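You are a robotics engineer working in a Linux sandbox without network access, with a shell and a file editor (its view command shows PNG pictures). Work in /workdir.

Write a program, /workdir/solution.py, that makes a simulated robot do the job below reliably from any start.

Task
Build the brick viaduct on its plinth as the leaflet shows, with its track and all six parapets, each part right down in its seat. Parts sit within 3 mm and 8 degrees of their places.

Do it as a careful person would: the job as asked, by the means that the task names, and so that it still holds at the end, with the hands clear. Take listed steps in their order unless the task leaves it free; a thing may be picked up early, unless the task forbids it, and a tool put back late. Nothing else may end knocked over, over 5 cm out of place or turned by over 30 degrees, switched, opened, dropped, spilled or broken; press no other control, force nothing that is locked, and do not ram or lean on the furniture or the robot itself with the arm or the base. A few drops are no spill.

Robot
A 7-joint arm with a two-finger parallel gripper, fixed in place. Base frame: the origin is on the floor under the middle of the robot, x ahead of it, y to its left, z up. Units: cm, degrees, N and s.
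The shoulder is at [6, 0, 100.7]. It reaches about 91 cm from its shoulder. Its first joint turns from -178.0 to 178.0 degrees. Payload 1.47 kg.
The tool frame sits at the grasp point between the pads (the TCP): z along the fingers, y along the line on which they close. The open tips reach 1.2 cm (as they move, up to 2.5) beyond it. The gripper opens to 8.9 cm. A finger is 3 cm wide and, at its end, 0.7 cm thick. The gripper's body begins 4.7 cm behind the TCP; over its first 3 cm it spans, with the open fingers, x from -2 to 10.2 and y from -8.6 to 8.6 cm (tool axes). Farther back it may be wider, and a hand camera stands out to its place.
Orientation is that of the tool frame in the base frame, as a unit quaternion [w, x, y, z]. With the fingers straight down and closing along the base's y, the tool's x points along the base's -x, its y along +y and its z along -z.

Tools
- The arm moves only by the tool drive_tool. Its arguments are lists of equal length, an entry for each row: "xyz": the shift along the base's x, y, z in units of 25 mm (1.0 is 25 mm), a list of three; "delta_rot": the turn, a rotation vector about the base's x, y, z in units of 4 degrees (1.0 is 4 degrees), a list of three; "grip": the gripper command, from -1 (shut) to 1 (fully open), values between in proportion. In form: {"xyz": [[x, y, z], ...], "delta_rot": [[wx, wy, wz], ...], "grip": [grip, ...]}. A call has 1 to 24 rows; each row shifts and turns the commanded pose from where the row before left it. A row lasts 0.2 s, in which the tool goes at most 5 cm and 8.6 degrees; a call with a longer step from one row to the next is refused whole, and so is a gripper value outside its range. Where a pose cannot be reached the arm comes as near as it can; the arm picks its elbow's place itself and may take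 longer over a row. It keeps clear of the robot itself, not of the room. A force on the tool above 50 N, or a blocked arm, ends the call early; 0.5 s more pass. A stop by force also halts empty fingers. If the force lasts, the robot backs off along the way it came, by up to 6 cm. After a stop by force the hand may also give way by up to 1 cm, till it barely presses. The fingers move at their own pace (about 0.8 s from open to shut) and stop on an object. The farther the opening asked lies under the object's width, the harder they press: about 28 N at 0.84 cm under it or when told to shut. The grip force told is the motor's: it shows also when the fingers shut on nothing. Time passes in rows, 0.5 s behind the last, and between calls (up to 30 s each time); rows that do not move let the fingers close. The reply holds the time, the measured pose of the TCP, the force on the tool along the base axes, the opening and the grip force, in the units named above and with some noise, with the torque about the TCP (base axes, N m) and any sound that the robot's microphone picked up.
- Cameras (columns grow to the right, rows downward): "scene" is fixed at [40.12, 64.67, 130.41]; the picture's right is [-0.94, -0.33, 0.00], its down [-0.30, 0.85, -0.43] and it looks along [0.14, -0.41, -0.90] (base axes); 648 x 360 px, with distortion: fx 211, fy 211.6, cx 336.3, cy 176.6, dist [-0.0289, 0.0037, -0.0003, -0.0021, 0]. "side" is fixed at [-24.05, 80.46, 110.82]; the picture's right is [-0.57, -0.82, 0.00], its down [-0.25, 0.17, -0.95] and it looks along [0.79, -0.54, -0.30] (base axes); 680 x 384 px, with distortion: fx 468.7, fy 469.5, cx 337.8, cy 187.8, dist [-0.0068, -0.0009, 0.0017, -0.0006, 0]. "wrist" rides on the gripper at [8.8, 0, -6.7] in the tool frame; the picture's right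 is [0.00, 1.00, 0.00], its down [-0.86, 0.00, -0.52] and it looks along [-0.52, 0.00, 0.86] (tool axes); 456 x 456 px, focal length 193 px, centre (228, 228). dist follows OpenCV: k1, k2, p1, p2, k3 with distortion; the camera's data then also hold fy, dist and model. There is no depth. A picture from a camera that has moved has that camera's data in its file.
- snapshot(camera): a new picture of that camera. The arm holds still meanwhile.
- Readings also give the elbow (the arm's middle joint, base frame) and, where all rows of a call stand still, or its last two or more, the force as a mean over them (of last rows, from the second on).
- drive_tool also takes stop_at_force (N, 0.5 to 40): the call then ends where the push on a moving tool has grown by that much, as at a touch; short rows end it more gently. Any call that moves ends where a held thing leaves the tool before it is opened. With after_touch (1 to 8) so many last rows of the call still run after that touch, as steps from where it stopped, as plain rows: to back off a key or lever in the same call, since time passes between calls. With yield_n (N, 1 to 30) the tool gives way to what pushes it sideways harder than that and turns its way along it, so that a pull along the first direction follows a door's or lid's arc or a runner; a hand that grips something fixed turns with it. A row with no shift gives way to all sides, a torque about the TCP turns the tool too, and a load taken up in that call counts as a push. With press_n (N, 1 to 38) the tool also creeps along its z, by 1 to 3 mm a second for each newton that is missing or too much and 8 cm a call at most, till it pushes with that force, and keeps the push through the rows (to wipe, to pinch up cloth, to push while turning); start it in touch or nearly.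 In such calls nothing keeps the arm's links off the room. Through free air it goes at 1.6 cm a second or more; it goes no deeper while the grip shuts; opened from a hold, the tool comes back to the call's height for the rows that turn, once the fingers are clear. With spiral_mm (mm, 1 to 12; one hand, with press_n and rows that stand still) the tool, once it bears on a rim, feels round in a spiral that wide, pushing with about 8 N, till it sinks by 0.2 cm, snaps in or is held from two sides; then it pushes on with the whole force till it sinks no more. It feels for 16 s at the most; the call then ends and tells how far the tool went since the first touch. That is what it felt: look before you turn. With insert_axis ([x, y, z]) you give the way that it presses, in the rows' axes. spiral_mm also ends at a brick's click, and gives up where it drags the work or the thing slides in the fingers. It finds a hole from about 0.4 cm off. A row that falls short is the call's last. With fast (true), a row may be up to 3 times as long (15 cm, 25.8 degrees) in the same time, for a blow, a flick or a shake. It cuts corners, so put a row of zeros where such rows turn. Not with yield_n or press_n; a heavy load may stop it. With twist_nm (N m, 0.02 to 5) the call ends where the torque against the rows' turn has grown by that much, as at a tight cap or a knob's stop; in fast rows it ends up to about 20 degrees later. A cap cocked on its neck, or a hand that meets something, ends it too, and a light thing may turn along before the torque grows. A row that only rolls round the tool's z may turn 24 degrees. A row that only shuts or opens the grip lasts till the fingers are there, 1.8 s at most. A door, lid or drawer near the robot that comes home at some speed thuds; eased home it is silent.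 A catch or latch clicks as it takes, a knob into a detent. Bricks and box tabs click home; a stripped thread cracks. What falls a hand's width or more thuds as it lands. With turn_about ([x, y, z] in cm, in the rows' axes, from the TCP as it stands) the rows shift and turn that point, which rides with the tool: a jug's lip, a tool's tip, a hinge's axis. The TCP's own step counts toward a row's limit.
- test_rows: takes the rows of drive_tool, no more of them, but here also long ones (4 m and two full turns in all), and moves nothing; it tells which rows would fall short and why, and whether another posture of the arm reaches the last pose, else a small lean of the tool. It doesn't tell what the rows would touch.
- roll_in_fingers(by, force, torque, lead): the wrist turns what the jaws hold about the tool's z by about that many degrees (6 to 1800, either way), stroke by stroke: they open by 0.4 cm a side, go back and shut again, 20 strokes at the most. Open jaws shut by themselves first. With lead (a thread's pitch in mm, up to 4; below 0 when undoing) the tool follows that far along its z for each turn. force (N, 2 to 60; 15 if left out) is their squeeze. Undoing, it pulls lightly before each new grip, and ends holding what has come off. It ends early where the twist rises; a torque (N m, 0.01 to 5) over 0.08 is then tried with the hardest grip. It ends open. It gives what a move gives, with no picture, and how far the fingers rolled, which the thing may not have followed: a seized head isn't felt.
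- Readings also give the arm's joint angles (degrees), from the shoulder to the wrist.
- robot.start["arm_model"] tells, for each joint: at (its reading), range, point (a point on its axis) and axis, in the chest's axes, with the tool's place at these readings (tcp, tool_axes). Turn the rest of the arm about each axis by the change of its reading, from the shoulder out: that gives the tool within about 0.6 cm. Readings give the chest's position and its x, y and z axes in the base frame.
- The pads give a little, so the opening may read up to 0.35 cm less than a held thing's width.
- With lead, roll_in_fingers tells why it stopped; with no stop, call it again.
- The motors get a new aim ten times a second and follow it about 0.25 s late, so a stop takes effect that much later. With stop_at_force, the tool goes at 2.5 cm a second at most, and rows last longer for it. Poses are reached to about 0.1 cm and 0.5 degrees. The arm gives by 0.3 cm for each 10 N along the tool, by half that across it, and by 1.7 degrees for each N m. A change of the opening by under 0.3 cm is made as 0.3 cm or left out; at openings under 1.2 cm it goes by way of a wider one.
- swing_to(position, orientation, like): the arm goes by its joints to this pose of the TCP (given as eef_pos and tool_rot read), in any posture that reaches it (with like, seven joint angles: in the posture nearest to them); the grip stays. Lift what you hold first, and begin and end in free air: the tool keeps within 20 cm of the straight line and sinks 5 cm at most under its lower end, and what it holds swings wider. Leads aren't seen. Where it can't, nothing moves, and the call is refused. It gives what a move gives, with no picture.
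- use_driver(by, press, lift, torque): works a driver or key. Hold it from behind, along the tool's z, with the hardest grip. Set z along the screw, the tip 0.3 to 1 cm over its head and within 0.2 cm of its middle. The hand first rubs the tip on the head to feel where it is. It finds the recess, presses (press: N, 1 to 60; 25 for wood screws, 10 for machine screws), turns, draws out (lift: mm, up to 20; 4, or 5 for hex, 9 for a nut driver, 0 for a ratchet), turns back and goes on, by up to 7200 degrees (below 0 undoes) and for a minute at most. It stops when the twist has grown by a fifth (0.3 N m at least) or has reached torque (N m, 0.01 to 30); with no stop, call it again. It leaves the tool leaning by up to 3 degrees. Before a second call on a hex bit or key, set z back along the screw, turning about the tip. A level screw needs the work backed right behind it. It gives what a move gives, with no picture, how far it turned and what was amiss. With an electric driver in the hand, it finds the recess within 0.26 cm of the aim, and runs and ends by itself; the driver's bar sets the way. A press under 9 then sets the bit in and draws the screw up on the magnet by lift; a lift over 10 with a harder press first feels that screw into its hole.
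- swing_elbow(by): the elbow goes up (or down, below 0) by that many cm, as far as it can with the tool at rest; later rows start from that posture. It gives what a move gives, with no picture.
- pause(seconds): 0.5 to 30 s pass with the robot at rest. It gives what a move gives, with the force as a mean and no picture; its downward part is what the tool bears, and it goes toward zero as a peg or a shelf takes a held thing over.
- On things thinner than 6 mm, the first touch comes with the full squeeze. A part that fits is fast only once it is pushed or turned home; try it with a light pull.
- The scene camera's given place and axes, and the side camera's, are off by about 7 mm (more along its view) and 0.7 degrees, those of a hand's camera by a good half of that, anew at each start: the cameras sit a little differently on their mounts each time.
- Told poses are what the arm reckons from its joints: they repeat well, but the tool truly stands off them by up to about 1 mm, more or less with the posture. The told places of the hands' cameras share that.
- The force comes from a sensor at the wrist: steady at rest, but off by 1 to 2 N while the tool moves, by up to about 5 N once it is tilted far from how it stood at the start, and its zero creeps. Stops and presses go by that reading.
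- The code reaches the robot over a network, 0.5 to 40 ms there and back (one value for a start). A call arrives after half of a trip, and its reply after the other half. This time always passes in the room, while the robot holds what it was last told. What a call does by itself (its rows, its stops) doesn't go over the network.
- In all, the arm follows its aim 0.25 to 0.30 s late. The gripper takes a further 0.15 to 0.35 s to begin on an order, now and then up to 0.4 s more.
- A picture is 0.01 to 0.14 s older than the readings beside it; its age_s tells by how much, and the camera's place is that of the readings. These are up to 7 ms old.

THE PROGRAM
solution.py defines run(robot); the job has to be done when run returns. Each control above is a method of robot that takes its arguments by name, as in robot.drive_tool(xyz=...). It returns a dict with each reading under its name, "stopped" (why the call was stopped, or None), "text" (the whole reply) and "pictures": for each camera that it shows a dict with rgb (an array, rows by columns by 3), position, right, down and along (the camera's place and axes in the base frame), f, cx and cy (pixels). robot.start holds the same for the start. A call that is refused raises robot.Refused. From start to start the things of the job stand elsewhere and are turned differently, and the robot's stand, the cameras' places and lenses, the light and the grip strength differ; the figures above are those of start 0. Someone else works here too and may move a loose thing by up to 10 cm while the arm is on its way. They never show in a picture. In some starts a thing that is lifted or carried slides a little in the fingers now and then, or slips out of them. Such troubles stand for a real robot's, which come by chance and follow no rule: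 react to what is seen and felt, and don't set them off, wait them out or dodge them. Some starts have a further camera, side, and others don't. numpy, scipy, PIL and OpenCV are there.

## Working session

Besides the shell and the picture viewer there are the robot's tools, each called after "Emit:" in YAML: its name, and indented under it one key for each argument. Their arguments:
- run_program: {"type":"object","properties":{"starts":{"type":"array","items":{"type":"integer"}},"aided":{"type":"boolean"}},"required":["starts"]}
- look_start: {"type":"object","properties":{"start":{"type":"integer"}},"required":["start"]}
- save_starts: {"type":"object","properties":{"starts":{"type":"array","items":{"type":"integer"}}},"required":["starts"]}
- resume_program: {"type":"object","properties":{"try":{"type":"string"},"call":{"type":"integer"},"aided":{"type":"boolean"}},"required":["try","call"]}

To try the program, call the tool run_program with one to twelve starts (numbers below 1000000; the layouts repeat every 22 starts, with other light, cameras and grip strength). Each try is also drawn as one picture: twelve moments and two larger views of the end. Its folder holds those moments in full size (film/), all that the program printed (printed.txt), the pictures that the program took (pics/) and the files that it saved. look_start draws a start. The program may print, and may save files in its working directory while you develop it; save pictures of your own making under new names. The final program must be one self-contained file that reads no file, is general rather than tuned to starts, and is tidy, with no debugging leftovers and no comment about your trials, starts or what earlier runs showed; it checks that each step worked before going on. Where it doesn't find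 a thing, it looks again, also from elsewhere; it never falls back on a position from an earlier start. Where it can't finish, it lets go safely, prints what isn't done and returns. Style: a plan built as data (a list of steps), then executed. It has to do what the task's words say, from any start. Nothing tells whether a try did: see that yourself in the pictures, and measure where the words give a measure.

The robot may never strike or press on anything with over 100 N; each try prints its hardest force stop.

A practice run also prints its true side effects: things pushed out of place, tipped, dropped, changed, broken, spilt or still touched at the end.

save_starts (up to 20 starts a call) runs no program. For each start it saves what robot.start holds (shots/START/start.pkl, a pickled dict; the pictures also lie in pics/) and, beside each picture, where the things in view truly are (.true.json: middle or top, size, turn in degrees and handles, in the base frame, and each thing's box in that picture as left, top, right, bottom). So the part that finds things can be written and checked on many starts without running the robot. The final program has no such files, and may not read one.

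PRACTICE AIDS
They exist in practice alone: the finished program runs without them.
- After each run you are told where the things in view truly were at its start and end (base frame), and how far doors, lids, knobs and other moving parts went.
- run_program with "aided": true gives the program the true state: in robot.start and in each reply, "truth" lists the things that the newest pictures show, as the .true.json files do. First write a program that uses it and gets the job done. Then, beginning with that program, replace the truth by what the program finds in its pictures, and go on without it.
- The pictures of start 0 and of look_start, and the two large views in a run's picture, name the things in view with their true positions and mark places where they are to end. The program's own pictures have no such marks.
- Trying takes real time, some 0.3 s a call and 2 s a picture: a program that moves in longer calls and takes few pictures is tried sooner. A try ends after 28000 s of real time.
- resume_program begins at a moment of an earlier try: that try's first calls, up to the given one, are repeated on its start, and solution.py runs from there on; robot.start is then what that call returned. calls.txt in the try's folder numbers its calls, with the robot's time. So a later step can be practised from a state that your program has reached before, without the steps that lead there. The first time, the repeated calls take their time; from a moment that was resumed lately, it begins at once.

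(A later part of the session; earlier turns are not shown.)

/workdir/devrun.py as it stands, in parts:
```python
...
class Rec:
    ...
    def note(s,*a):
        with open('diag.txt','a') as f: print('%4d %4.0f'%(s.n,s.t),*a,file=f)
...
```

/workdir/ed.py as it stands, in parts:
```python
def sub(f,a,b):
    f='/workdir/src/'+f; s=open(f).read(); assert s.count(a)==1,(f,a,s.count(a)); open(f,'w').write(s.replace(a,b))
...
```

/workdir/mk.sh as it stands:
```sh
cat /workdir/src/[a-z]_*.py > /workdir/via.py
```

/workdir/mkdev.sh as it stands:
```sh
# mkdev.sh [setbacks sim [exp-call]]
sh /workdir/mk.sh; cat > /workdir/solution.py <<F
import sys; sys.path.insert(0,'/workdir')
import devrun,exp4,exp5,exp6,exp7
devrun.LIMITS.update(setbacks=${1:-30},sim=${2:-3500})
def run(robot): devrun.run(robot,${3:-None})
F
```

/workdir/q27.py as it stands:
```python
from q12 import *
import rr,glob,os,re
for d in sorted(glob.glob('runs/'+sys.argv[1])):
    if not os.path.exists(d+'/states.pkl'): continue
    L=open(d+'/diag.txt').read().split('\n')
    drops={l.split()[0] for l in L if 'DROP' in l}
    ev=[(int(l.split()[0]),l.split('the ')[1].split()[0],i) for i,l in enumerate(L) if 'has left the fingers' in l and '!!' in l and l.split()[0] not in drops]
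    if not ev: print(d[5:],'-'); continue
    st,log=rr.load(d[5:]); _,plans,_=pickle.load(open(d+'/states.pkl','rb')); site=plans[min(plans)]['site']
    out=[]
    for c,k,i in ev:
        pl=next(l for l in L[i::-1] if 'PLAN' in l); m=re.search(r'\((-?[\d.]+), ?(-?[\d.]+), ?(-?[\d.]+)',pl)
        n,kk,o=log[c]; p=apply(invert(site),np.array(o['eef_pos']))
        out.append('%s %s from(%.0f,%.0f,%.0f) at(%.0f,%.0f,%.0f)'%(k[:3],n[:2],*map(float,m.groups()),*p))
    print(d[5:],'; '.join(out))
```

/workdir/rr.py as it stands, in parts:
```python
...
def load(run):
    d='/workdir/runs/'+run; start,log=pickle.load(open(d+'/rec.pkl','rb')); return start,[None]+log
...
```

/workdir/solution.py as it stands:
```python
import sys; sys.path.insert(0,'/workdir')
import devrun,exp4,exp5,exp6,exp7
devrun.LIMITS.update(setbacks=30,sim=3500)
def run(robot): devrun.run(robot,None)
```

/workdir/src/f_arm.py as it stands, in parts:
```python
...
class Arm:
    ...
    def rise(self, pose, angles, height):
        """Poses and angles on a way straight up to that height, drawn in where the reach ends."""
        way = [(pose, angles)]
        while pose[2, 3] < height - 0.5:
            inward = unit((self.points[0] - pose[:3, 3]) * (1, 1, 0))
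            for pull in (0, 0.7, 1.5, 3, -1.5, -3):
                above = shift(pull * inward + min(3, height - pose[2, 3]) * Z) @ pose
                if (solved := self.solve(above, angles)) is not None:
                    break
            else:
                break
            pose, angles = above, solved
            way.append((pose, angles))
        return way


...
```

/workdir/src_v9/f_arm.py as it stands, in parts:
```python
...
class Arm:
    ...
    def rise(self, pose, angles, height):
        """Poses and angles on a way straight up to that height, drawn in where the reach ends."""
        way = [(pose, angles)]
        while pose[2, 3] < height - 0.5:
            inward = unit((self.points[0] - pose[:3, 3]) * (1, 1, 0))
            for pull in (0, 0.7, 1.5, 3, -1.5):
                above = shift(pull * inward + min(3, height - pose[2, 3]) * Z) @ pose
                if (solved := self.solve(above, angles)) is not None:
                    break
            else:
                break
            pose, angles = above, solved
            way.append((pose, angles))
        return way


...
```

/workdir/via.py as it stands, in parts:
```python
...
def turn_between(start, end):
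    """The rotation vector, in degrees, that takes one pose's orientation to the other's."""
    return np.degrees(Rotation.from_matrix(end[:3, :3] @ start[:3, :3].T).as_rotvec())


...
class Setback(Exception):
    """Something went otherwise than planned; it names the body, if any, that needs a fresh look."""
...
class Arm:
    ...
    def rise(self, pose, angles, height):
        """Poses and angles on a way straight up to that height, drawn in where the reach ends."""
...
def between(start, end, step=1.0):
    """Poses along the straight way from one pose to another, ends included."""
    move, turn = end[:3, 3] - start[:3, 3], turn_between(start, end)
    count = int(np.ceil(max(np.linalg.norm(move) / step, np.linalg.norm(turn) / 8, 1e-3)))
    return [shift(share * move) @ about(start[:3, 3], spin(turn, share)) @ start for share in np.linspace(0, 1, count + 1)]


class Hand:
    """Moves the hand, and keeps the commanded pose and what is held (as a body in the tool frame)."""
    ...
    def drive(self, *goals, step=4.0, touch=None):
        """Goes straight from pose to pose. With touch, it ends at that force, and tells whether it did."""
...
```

```bash
cd /workdir && python - <<'E'
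from ed import *
sub('f_arm.py','for pull in (0, 0.7, 1.5, 3, -1.5, -3):','for pull in (0, 0.7, 1.5, 3, -1.5):')
E
sh mk.sh; python q16.py 036_start305 667;  python q16.py 035_start312 582; for s in 300 301 302 303 304 306 307 309 310 311; do ./dq.sh 036_start$s | cut -c1-140 | grep -v "STOP\|viaduct is built"; done
```

```text
near right parapet ['par(-32.95,-11.92,4.39 y-115 t90)']
 -> par(-32.95,-11.92,4.39 y-115 t90) -> par(-33.00,-12.00,0.85 y90 t0) cost 6.0 w0.6 o2.4 t70 sq1
near middle parapet ['par(-33.13,-1.93,4.39 y148 t90)']
 -> par(-33.13,-1.93,4.39 y148 t90) -> par(-36.00,-2.00,0.85 y-60 t0) cost 6.1 w0.6 o2.4 t70 sq1
== /workdir/runs/036_start300
 113 214 insert [0,1] gap 0.76 seat [-0.01,-0.01]
 118 218 insert [0,2] gap 0.58 seat [-0.01,-0.01]
 123 223 insert [0,3] gap 0.6 seat [-0.0,-0.01]
 128 227 insert [0,4] gap 0.72 seat [-0.0,-0.0]
 133 232 insert [0,5] gap 0.7 seat [0.0,-0.04]
 313 508 P tra(-8.4,-15.49,1.08 y-0 t0) seat cost 3.2 w2.5 o4.3 t0>0 sq1
 342 551 P tra(8.4,-15.49,1.08 y0 t0) seat cost 3.3 w2.5 o4.3 t0>0 sq1
 511 807 P par(45.9,-1.58,-0.26 y38 t95) par(-33.00,-9.50,4.39 y-150 t90) cost 9.4 w1.7 o3.5 t25>58 sq1
 522 825 !! the parapet has left the fingers
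 607 955 P par(-19.3,7.79,0.29 y39 t90) par(-33.00,-9.50,4.39 y-120 t90) cost 8.5 w1.7 o3.5 t44>46 sq1
 615 970 gauge 0.25
 617 972 !! the fingers missed the parapet
 633 990 P par(-19.6,8.14,0.29 y35 t90) par(-33.00,-9.50,4.39 y-30 t90) cost 9.7 w1.7 o3.5 t32>58 sq1
 663 1039 P par(-32.8,-9.30,4.39 y64 t90) seat cost 6.4 w0.6 o2.4 t58>32 sq1
== /workdir/runs/036_start301
 130 253 P pie(-51.8,-4.56,-0.20 y-26 t90) pie(-33.00,5.50,5.45 y60 t0) cost 4.0 w4.9 o6.7 t32>58 sq1
 229 405 P arc(37.0,6.47,2.40 y0 t0) seat cost 4.3 w4.0 o5.8 t32>32 sq1
 487 798 P par(46.5,-14.38,-0.35 y78 t0) seat cost 3.4 w0.6 o2.4 t20>20 sq1
 503 826 hold [0.1,-0.03,0.01] [-0.0,-0.2,-0.0] [0.79,0.65,0.71,0.6,0.64] 
 517 846 P par(40.0,-2.41,0.85 y119 t0) par(-33.00,0.50,0.85 y120 t0) cost 3.6 w0.8 o2.6 t15>15 sq0
 527 862 hold [-0.32,-0.01,0.44] [-0.8,-3.0,0.0] [1.04,0.96,0.89,0.76,1.14,1.16,0.93] 
 535 876 stand par(-33.0,0.50,0.52 y90 t0) -0.33
 553 907 !! the parapet has left the fingers
 564 922 P par(-33.0,0.74,0.85 y90 t0) seat cost 4.0 w0.6 o2.4 t0>0 sq1
== /workdir/runs/036_start302
 78 150 !! the abutment has left the fingers
 210 346 hold [-0.04,-0.01,0.46] [-0.0,-0.6,0.1] [0.76,0.96,0.7,0.64,0.83] 
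 365 585 P tra(-8.4,-15.48,1.08 y0 t0) seat cost 3.1 w2.5 o4.3 t0>0 sq1
 404 646 !! the parapet has left the fingers
 501 804 !! the parapet has left the fingers
 549 881 hold [0.15,0.03,0.01] [0.0,-0.1,0.2] [0.74,0.55,0.63,0.71,0.64] 
 557 890 insert [0,1] gap 0.68 seat [-0.04,0.04]
 559 892 hold [0.06,-0.04,0.9] [-0.0,8.7,-0.1] [0.6,0.52,0.49,0.63,0.74] 
== /workdir/runs/036_start303
 212 341 P arc(43.7,9.30,1.75 y174 t9) arc(-36.00,0.50,2.40 y-60 t0) cost 4.0 w4.0 o5.8 t37>46 sq1
 227 369 hold [-0.21,-0.02,0.18] [-0.1,-2.7,0.0] [0.85,0.89,0.95,0.99,1.02,0.74] 
 230 374 stand arc(-36.0,0.50,2.54 y-90 t0) 0.12
 298 487 !! the deck has left the fingers
 383 619 P tra(-8.4,-15.48,1.08 y0 t0) seat cost 3.1 w2.5 o4.3 t0>0 sq1
== /workdir/runs/036_start304
 313 520 P tra(8.5,-15.50,1.08 y-0 t0) seat cost 3.1 w2.5 o4.3 t0>0 sq1
 490 805 P par(46.9,-1.73,-0.91 y62 t90) par(-33.00,-14.50,4.39 y-90 t90) cost 8.6 w1.7 o3.5 t20>70 sq1
 524 864 P par(-33.0,-14.42,4.39 y52 t90) seat cost 6.5 w0.6 o2.4 t58>32 sq1
== /workdir/runs/036_start306
 105 196 hold [-0.05,-0.05,0.34] [-0.0,-0.7,0.1] [0.87,0.37,0.73,0.93,0.96,0.81] 
 130 234 hold [0.02,-0.05,0.59] [-0.1,0.2,0.1] [0.97,0.36,1.05,0.82,0.89] 
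 151 266 !! the arch has left the fingers
 173 305 hold [0.04,-0.05,0.14] [-0.0,-0.5,-0.0] [0.92,0.77,1.0,0.69,0.67,0.83] 
 208 363 P arc(43.4,10.93,1.20 y120 t0) arc(27.00,0.50,2.40 y-120 t0) cost 4.7 w4.4 o6.2 t25>25 sq0
 218 383 hold [0.06,-0.1,-0.21] [-0.5,0.6,0.6] [0.64,0.3,0.38,0.49,0.64,0.75,0.52,0.49] 
 221 389 !! the arch has left the fingers
 329 560 insert [0,1] gap 0.61 seat [0.0,-0.0]
 334 566 insert [0,2] gap 0.43 seat [0.0,-0.0]
 379 632 P tra(-8.5,-15.49,1.08 y-0 t0) seat cost 3.1 w2.5 o4.3 t0>0 sq1
 402 665 insert [1,0] gap 0.91 seat [0.03,0.01]
 407 670 insert [2,0] gap 0.27 seat [0.02,0.0]
 467 767 insert [0,1] gap 0.38 seat [0.03,-0.07]
 529 866 insert [0,1] gap 0.4 seat [0.07,-0.0]
== /workdir/runs/036_start307
 290 495 P tra(-8.5,-15.50,1.08 y-0 t0) seat cost 3.2 w2.5 o4.3 t0>0 sq1
 319 540 P tra(8.4,-15.50,1.08 y0 t0) seat cost 3.3 w2.5 o4.3 t0>0 sq1
 488 801 P par(44.7,-1.18,-0.12 y55 t93) par(-33.00,-9.50,4.39 y-30 t90) cost 8.5 w1.7 o2.9 t25>58 sq1
 491 809 sight [-0.09,-0.03,-0.0] 0.43 
 494 814 !! the fingers missed the parapet
 504 835 P par(45.6,-1.82,-0.92 y69 t90) par(-36.00,-14.50,4.39 y-90 t90) cost 10.0 w1.7 o2.9 t20>70 sq1
 538 893 P par(-36.0,-14.40,4.39 y-1 t90) seat cost 6.5 w0.6 o2.4 t58>32 sq1
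== /workdir/runs/036_start309
 114 214 insert [0,1] gap 0.79 seat [0.01,-0.02]
 137 250 P pie(-50.1,-4.62,1.25 y101 t90) pie(-36.00,5.50,5.45 y-30 t0) cost 4.2 w2.0 o3.8 t32>58 sq1
 151 273 hold [-0.29,0.04,0.22] [0.3,-5.4,0.2] [0.57,0.53,0.58,0.61,0.5,0.53] 
 154 279 stand pie(-36.0,5.56,5.26 y30 t0) -0.18
 215 375 P arc(25.5,6.48,2.40 y0 t0) arc(-36.00,5.50,2.40 y120 t0) cost 2.6 w4.3 o6.1 t15>15 sq0
 226 397 hold [-0.12,-0.01,-0.02] [0.5,-1.2,-0.0] [0.84,0.55,0.64,0.77,0.86,0.61,0.61] 
 234 411 stand arc(-36.0,5.52,2.54 y90 t0) 0.14
 268 466 P arc(37.0,6.49,2.40 y0 t0) arc(-36.00,5.50,2.40 y90 t0) cost 5.6 w4.9 o6.7 t35>35 sq0
 279 486 hold [-2.11,0.61,3.15] [1.2,21.2,-24.3] [0.47,0.36,0.4,0.46,0.52,0.65,0.31] 
 380 646 hold [0.04,-0.02,0.22] [-0.0,3.2,-0.1] [0.8,0.76,0.89,0.75,0.77] 
 564 917 P par(39.4,-11.08,0.29 y2 t90) drag [-25.5,0.0] t18
 604 987 P par(18.1,-10.74,0.29 y-0 t90) par(-33.00,-4.50,4.39 y-90 t90) cost 8.1 w1.7 o3.5 t20>70 sq1
 624 1021 hold [-0.11,0.0,0.01] [0.0,-0.0,0.3] [0.6,0.55,0.52,0.28,0.48] 
 627 1026 stand par(-33.0,-4.48,4.28 y99 t90) -0.11
 638 1038 P par(-32.7,-4.34,4.39 y78 t90) seat cost 6.9 w0.6 o2.4 t58>32 sq1
 680 1100 P par(44.8,-3.24,-0.09 y34 t95) par(-33.00,-4.50,4.39 y-150 t90) cost 8.9 w1.7 o3.5 t24>58 sq1
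 710 1149 P par(-33.5,-4.33,4.39 y102 t90) seat cost 6.6 w0.6 o2.4 t58>32 sq1
 731 1187 insert [0,1] gap 0.41 seat [0.02,-0.02]
== /workdir/runs/036_start310
 127 235 P pie(-52.6,-4.00,1.25 y96 t90) pie(-33.00,5.50,2.45 y-159 t90) cost 11.9 w2.0 o3.8 t0>0 sq1
 153 276 P pie(-33.0,5.57,2.45 y-159 t90) seat cost 6.5 w0.5 o2.3 t58>32 sq1
 172 304 hold [-0.12,-0.0,0.01] [-0.1,-0.0,0.1] [1.17,0.41,0.58,0.72,1.0,0.94] 
 180 312 insert [0,1] gap 0.85 seat [-0.04,0.01]
 537 867 P par(42.2,-2.50,0.85 y141 t0) par(-36.00,-9.50,0.85 y120 t0) cost 2.9 w0.7 o2.5 t7>7 sq0
 547 884 hold [-0.32,-0.03,0.58] [1.6,-1.2,-0.1] [1.06,0.75,0.98,0.86,1.13,1.14,0.93] 
 555 900 stand par(-35.9,-9.46,0.36 y120 t0) -0.49
== /workdir/runs/036_start311
 74 158 P abu(-53.9,-14.96,1.40 y120 t90) seat cost 6.1 w3.1 o5.0 t70>20 sq1
 140 268 hold [0.0,0.02,0.43] [0.0,-0.2,-0.0] [0.92,0.39,0.46,0.99,1.04,0.88] 
 235 425 hold [0.03,0.02,0.26] [0.0,4.2,-0.0] [0.85,0.82,1.06,1.02,0.8,0.84] 
 258 461 hold [0.05,0.02,0.24] [0.1,2.1,0.1] [0.93,1.06,1.01,0.8,0.82] 
 322 554 P tra(-8.4,-15.50,1.08 y0 t0) seat cost 3.8 w2.5 o4.3 t10>10 sq1
 481 800 P par(45.0,-15.71,-0.35 y67 t0) seat cost 3.8 w0.6 o2.4 t20>20 sq1
```

```bash
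cd /workdir && VERB=1; cat dg.sh; grep -n "" runs/036_start300/diag.txt | awk -F: '{print $2}' | awk '$1>=92 && $1<=145' | grep -v "seen\|confirm" | cut -c1-150; grep -v "seen\|confirm" runs/036_start302/diag.txt | awk '$1>=538 && $1<=580' | cut -c1-150
```

```text
#!/bin/sh
# compact diag: dg.sh run [from] [to]
for d in /workdir/runs/$1; do echo "== $d"; awk -v f=${2:-0} -v t=${3:-99999} '$1>=f && $1<=t' $d/diag.txt | grep -v "confirm\| seen \|REFUSED swing\| gauge -\?0.0" | grep -v "hold \[-\?0.0[0-9]*, -\?0.0[0-9]*, -\?0.0[0-9]*\] \[-\?0\.[0-9], -\?0\.[0-9], -\?0\.[0-9]\]" | grep -v "sight \[.*\] 0\.[5-9]" | sed 's/, /,/g; s/  */ /g; s/PLAN [a-z ]* \([a-z]*(\)/P \1/; s/\(\.[0-9]\)[0-9]\([, ]\)\(.*t[0-9]*)\)/\1\2\3/' | cut -c1-125; done
  96  190   sight [0.01, 0.07, -0.0] 0.68 
 105  205   hold [0.04, -0.0, 0.03] [0.0, -0.0, 0.0] [1.07, 0.4, 0.6, 0.99, 0.81] 
 108  209   insert [0, 0] gap 0.65 seat [-0.01, -0.02]
 110  210   hold [-0.01, -0.0, 0.02] [0.0, -0.0, 0.0] [1.06, 0.35, 0.44, 0.62, 0.96, 0.81] 
 113  214   insert [0, 1] gap 0.76 seat [-0.01, -0.01]
 115  214   hold [-0.01, 0.0, 0.02] [0.0, 0.0, 0.0] [1.09, 0.41, 0.67, 0.98, 0.82] 
 118  218   insert [0, 2] gap 0.58 seat [-0.01, -0.01]
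 120  219   hold [-0.01, 0.0, 0.01] [0.0, 0.0, 0.0] [1.07, 0.38, 0.57, 0.98, 0.8] 
 123  223   insert [0, 3] gap 0.6 seat [-0.0, -0.01]
 125  224   hold [-0.01, 0.0, 0.01] [0.0, 0.0, 0.0] [1.09, 0.39, 0.59, 0.98, 0.82] 
 128  227   insert [0, 4] gap 0.72 seat [-0.0, -0.0]
 130  228   hold [-0.01, 0.0, 0.01] [0.0, 0.1, 0.0] [1.09, 0.33, 0.37, 0.58, 0.96, 0.84] 
 133  232   insert [0, 5] gap 0.7 seat [0.0, -0.04]
 135  233   hold [-0.01, 0.0, 0.01] [0.0, 0.0, 0.0] [1.09, 0.39, 0.89, 0.94, 1.0, 0.83] 
 138  238   insert [0, 6] gap -0.1 seat [0.01, -0.01]
 541  870   sight [0.01, -0.01, -0.0] 0.96 
 549  881   hold [0.15, 0.03, 0.01] [0.0, -0.1, 0.2] [0.74, 0.55, 0.63, 0.71, 0.64] 
 552  886   insert [0, 0] gap 0.51 seat [-0.03, 0.03]
 554  886   hold [0.03, -0.01, -0.01] [0.0, 0.0, 0.1] [0.81, 0.69, 0.62, 0.57, 0.72] 
 557  890   insert [0, 1] gap 0.68 seat [-0.04, 0.04]
 559  892   hold [0.06, -0.04, 0.9] [-0.0, 8.7, -0.1] [0.6, 0.52, 0.49, 0.63, 0.74] 
 562  897   insert [0, 2] gap -0.09 seat [-0.05, 0.1]
 573  912   judge par(-0.01,-2.20,13.60 y0 t0) 0 [-0.01, -0.01] 
 573  912 PLAN near right parapet par(34.31,-1.43,0.85 y67 t0) seat cost 2.1 w0.6 o2.4 t0>0 sq1
 577  919   sight [0.01, -0.0, 0.0] 0.95 
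```

```bash
cd /workdir; head -c 2600 exp4.py; echo ------; head -c 2000 exp5.py; echo ------; head -c 1500 exp6.py
```

```text
"""recovery practice: parts are turned on their backs first, and tracks are let fall on the decks"""
import numpy as np,itertools,exp3
def main(via,rec,flips,chance=None,on_deck=2):
    from types import SimpleNamespace as NS
    V=NS(**vars(via)); g=np.random.default_rng(int(rec.start['pictures']['wrist']['rgb'].sum()))
    explore=via.Builder.explore; insert=via.Builder.insert; left=[on_deck]
    def flip(b,body):
        P,w,h=b.planner,b.world,b.hand; obs=P.obstacles(body); spots=P.free_spots(body)[:5]
        gs=[x for x in via.grasps_of(body) if abs(x.pose[1,1])>0.99 and 30<via.tilt_of(-x.pose[:3,2])<50]
        for grasp,opening,_,_ in P.picks(body,gs,obs,lambda x:-0.8*abs(x.pose[0,3])):
            for sign,spot,yaw in itertools.product((1,-1),spots,range(0,360,30)):
                s=body.at(spot@via.spin(V.Z,yaw)@via.spin(V.Y,sign*108)@via.shift(-body.shape.middle)); s=s.at(via.shift(0,0,spot[2,3]+0.4-s.bottom)@s.pose); tool=s.pose@grasp.pose
                if via.tilt_of(-tool[:3,2])>80: continue
                land=body.at(spot@via.spin(V.Z,yaw)@via.shift(sign*body.shape.size[0]*0.35,0,0.1))
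                if P.elbow_room(land,obs)>1.5 and P.room(tool,grasp.width,obs,(0.6,))[0] and P.reach_cost(tool,obs,4) is not None:
                    b.take(via.Transfer(body,grasp,opening,s.pose,False,0)); h.travel(via.shift(0,0,3)@tool,w.obstacles()); h.drive(tool,step=0.4,touch=3)
                    lost=b.let_go(1.0); rec.note('FLIP',body.kind); raise via.Setback('flipped',lost)
        rec.note('no flip')
    def ex(self):
        explore(self)
        for kind in flips:
            body=min((x for x in self.world.loose if x.kind==kind and x.pose[2,2]>0.999),key=lambda x:abs(self.planner.reach(x.middle)-50),default=None)
            body and self.carefully(lambda:flip(self,body),0)
    def ins(self,step,goal):
        if step.kind=='track' and left[0]>0 and g.random()<0.8:
            left[0]-=1; h=self.hand; d=g.uniform(-1,1,4)*(3,0.9,1,9); mid=goal[:3,3]
            pose=via.shift(self.world.site[:3,:3]@np.r_[d[:2],3+d[2]])@via.about(mid,via.spin(V.Z,d[3]))@goal
            h.travel(pose@via.invert(h.held.pose),self.world.obstacles()); lost=h.load; h.grip(h.reading['width']+0.9); rec.note('DROP on deck',d.round(1)); raise via.Setback('the track has left the fingers',lost)
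        return insert(self,step,goal)
    via.Builder.explore=ex; via.Builder.insert=ins
    exp3.main(via,rec,chance or {})
------
"""recovery practice: parts are let fall just above their seats"""
import numpy as np,exp3
def main(via,rec,quota,chance=None):
    from types import SimpleNamespace as NS
    V=NS(**vars(via)); g=np.random.default_rng(int(rec.start['pictures']['wrist']['rgb'].sum())); insert=via.Builder.insert; left=dict(quota); done=set()
    def ins(self,step,goal):
        todo=sum(s.kind==step.kind and s.name not in self.world.seated for s in via.PLAN)
        if step.name not in done and left.get(step.kind,0)>0 and g.random()<left[step.kind]/todo:
            left[step.kind]-=1; done.add(step.name); h=self.hand; k=g.choice([0.3,1.0]); d=g.uniform(-1,1,4)*(1.5*k,0.7*k,1.5,4*k)+(0,0,1.5,0); mid=goal[:3,3]
            pose=via.shift(self.world.site[:3,:3]@np.r_[d[:2],via.FITS[step.kind].hover+d[2]])@via.about(mid,via.spin(V.Z,d[3]))@goal
            h.travel(pose@via.invert(h.held.pose),self.world.obstacles()); lost=h.load; h.grip(h.reading['width']+0.7); rec.note('DROP over seat',step.name,d.round(1)); raise via.Setback('the %s has left the fingers'%step.kind,lost)
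        return insert(self,step,goal)
    via.Builder.insert=ins
    exp3.main(via,rec,chance or {})
------
"""recovery practice: a track left off its place in the channel, parapets toppled inward"""
import numpy as np
def main(via,rec):
    from types import SimpleNamespace as NS
    V=NS(**vars(via)); g=np.random.default_rng(int(rec.start['pictures']['wrist']['rgb'].sum())); insert=via.Builder.insert; done=set()
    par=set(g.choice([s.name for s in via.PLAN if s.kind=='parapet'],3,replace=False))
    def ins(self,step,goal):
        if step.name not in done and step.name in par:
            done.add(step.name); h=self.hand; S=self.world.site[:3,:3]
            if step.kind=='track': pose=via.shift(S@(g.uniform(0.3,1.6),0,0.9))@goal
            else:
                s=np.sign(step.place[1,3]); pose=via.shift(S@(g.uniform(-0.6,0.6),-s*g.uniform(0,0.4),0.9))@via.about(goal[:3,3],via.spin(S[:,0],s*18))@goal
            h.travel(via.shift(0,0,1.5)@pose@via.invert(h.held.pose),self.world.obstacles()); h.nudge(0,0,-1.5,step=0.4,touch=3)
            lost=h.load; h.grip(h.reading['width']+(0.7 if step.kind=='track' else 3)); rec.note('DROP over seat',step.name); raise via.Setback('the %s has left the fingers'%step.kind,lost)
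        return insert(self,step,goal)
    via.Builder.insert=ins
    via.run(rec)
```

```bash
cd /workdir && cat exp3.py; grep -h "has left the fingers" -B3 runs/03[56]*/diag.txt | grep -c "!!"; python q27.py '036*' | cut -c1-200; python - <<'E'
import rr,glob,os,re,numpy as np
# time from grasp to loss, and how the loss looks
for d in sorted(glob.glob('runs/03[56]_*')):
    L=[int(l.split()[0]) for l in open(d+'/diag.txt') if 'has left the fingers' in l]
    if not L: continue
    s,log=rr.load(d[5:])
    for c in L:
        j=c
        while not (log[j][0]=='drive_tool' and not isinstance(log[j][2],str) and np.abs(log[j][1]['xyz']).sum()==0 and log[j][2]['grip_force']>5): j-=1
        o=log[c][2]; print(d[5:],c,'dt %.1f'%(o['t']-log[j][2]['t']),'calls',c-j,'dz %.0f'%(o['eef_pos'][2]-log[j][2]['eef_pos'][2]),'dxy %.0f'%np.linalg.norm(np.subtract(o['eef_pos'],log[j][2]['eef_pos'])[:2]),'w %.1f'%log[j][2]['width'],end=' | ')
    print()
E
```

```text
"""recovery practice: parts are let fall on their way"""
import numpy as np
def main(via,rec,chance,most=6):
    g=np.random.default_rng(int(abs(rec.start['eef_pos'][0]*100+rec.start['eef_pos'][1]*7+rec.start['pictures']['wrist']['rgb'].sum())))
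    swing=via.Hand._swing; drops=[]
    def sw(self,arc,angles):
        if self.held is None or len(drops)>=most or g.random()>chance.get(self.held.kind,0)*0.5**drops.count(self.held.kind): return swing(self,arc,angles)
        drops.append(self.held.kind); way=[self.aim]
        for p in arc[1:]: way+=via.between(way[-1],p,3.5)[1:]
        share=0 if g.random()<0.25 else min(g.uniform(0,1.2),1); k=max(int(share*(len(way)-1))-1,0); end=min(k+3,len(way)-1) if share else 0
        if k>18: self.drive(*way[1:k-17],step=3.6); way=way[k-18:]; end-=k-18; k=18
        rows=[(b[:3,3]-a[:3,3],via.turn_between(a,b)) for a,b in zip(way[:end],way[1:end+1])]+[(np.zeros(3),np.zeros(3))]*3
        wide=min(self.reading['width']+0.8,8.89); grips=[self.order]*k+[wide]*(len(rows)-k)
        self.reading=self.robot.drive_tool(xyz=[list(m/2.5) for m,_ in rows],delta_rot=[list(t/4) for _,t in rows],grip=[2*x/8.89-1 for x in grips])
        self.order=wide; self.aim=self.pose; lost,self.held=self.load,None; rec.note('DROP',lost.kind,round(share,2))
        raise via.Setback('a %s has left the fingers'%lost.kind,lost)
    via.Hand._swing=sw; via.run(rec)
23
036_start300 par sw from(46,-2,-0) at(-18,2,21)
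036_start301 par dr from(-33,1,1) at(-33,1,5)
036_start302 abu sw from(-38,7,6) at(-25,10,18); par dr from(37,-9,1) at(37,-9,20); par dr from(37,-13,1) at(37,-13,21)
036_start303 dec dr from(-30,-19,1) at(-30,-19,9)
036_start304 -
036_start305 -
036_start306 arc dr from(32,-2,2) at(31,-2,19); arc dr from(43,11,1) at(28,0,9)
036_start307 -
036_start308 tra sw from(8,-16,1) at(8,-6,21); par dr from(28,-7,1) at(28,-7,5); par dr from(-33,-12,4) at(-33,-15,23)
036_start309 -
036_start310 -
036_start311 -
035_start313 209 dt 16.0 calls 13 dz 4 dxy 81 w 4.2 | 035_start313 394 dt 3.2 calls 2 dz 17 dxy 0 w 0.6 | 035_start313 412 dt 1.3 calls 1 dz 2 dxy 0 w 0.6 | 
035_start317 53 dt 4.6 calls 3 dz 18 dxy 20 w 5.2 | 
035_start321 126 dt 2.7 calls 2 dz 14 dxy 0 w 4.9 | 035_start321 301 dt 5.6 calls 3 dz 18 dxy 26 w 5.6 | 035_start321 559 dt 2.4 calls 2 dz 5 dxy 0 w 0.6 | 035_start321 603 dt 1.4 calls 1 dz 1 dxy 0 w 0.6 | 
035_start322 223 dt 3.0 calls 2 dz 15 dxy 0 w 5.6 | 035_start322 314 dt 4.5 calls 3 dz 18 dxy 14 w 2.5 | 035_start322 339 dt 11.0 calls 9 dz 1 dxy 1 w 2.5 | 035_start322 389 dt 10.9 calls 8 dz 13 dxy 16 w 2.5 | 
036_start300 522 dt 7.3 calls 5 dz 18 dxy 61 w 1.7 | 
036_start301 553 dt 1.5 calls 1 dz 1 dxy 0 w 0.6 | 
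036_start302 78 dt 4.7 calls 3 dz 6 dxy 14 w 5.2 | 036_start302 404 dt 2.9 calls 2 dz 16 dxy 0 w 0.6 | 036_start302 501 dt 3.3 calls 2 dz 18 dxy 0 w 0.6 | 
036_start303 298 dt 3.1 calls 2 dz 6 dxy 0 w 5.6 | 
036_start306 151 dt 2.9 calls 2 dz 15 dxy 0 w 4.0 | 036_start306 221 dt 8.2 calls 6 dz 5 dxy 18 w 4.2 | 
036_start308 404 dt 4.5 calls 3 dz 18 dxy 10 w 2.5 | 036_start308 579 dt 1.3 calls 1 dz 2 dxy 0 w 0.6 | 036_start308 770 dt 3.1 calls 2 dz 18 dxy 0 w 0.6 | 
```

```bash
cd /workdir && cat > exp8.py <<'E'
"""recovery practice: parts are let fall while lifted or carried"""
import numpy as np
def main(via,rec,chance,most=7):
    g=np.random.default_rng(int(abs(rec.start['eef_pos'][0]*100+rec.start['eef_pos'][1]*7+rec.start['pictures']['wrist']['rgb'].sum())))
    swing,travel=via.Hand._swing,via.Hand.travel; drops=[]; armed=[False]
    def fall(self,way,k,what):
        if k>18: self.drive(*way[1:k-17],step=3.6); way=way[k-18:]; k=18
        end=min(k+3,len(way)-1)
        rows=[(b[:3,3]-a[:3,3],via.turn_between(a,b)) for a,b in zip(way[:end],way[1:end+1])]+[(np.zeros(3),np.zeros(3))]*3
        wide=min(self.reading['width']+0.8,8.89); grips=[self.order]*k+[wide]*(len(rows)-k)
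        self.reading=self.robot.drive_tool(xyz=[list(m/2.5) for m,_ in rows],delta_rot=[list(t/4) for _,t in rows],grip=[2*x/8.89-1 for x in grips])
        self.order=wide; self.aim=self.pose; lost,self.held=self.load,None; drops.append(lost.kind); rec.note('DROP',lost.kind,what)
        raise via.Setback('a %s has left the fingers'%lost.kind,lost)
    def tr(self,goal,obstacles):
        armed[0]=False
        if self.held is not None and len(drops)<most and g.random()<chance.get(self.held.kind,0)*0.75**drops.count(self.held.kind):
            if g.random()<0.5:
                h=g.uniform(2,17); way=[p for p,_ in self.arm.rise(self.aim,self.angles,self.aim[2,3]+h)]; fall(self,way,max(len(way)-3,0),'lift %.0f'%h)
            armed[0]=True
        return travel(self,goal,obstacles)
    def sw(self,arc):
        if not armed[0] or self.held is None: return swing(self,arc)
        armed[0]=False; way=[self.aim]
        for p,_ in arc: way+=via.between(way[-1],p,3.5)[1:]
        share=g.uniform(0.15,1); fall(self,way,max(int(share*(len(way)-1))-2,0),'swing %.2f'%share)
    via.Hand._swing=sw; via.Hand.travel=tr; via.run(rec)
E
sed -i 's/exp6,exp7/exp6,exp7,exp8/' mkdev.sh; sh mkdev.sh 40 3300 "lambda v,r:exp8.main(v,r,dict(abutment=.2,pier=.25,arch=.2,deck=.25,track=.35,parapet=.5))"; cat solution.py
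```

```text
import sys; sys.path.insert(0,'/workdir')
import devrun,exp4,exp5,exp6,exp7,exp8
devrun.LIMITS.update(setbacks=40,sim=3300)
def run(robot): devrun.run(robot,lambda v,r:exp8.main(v,r,dict(abutment=.2,pier=.25,arch=.2,deck=.25,track=.35,parapet=.5)))
```

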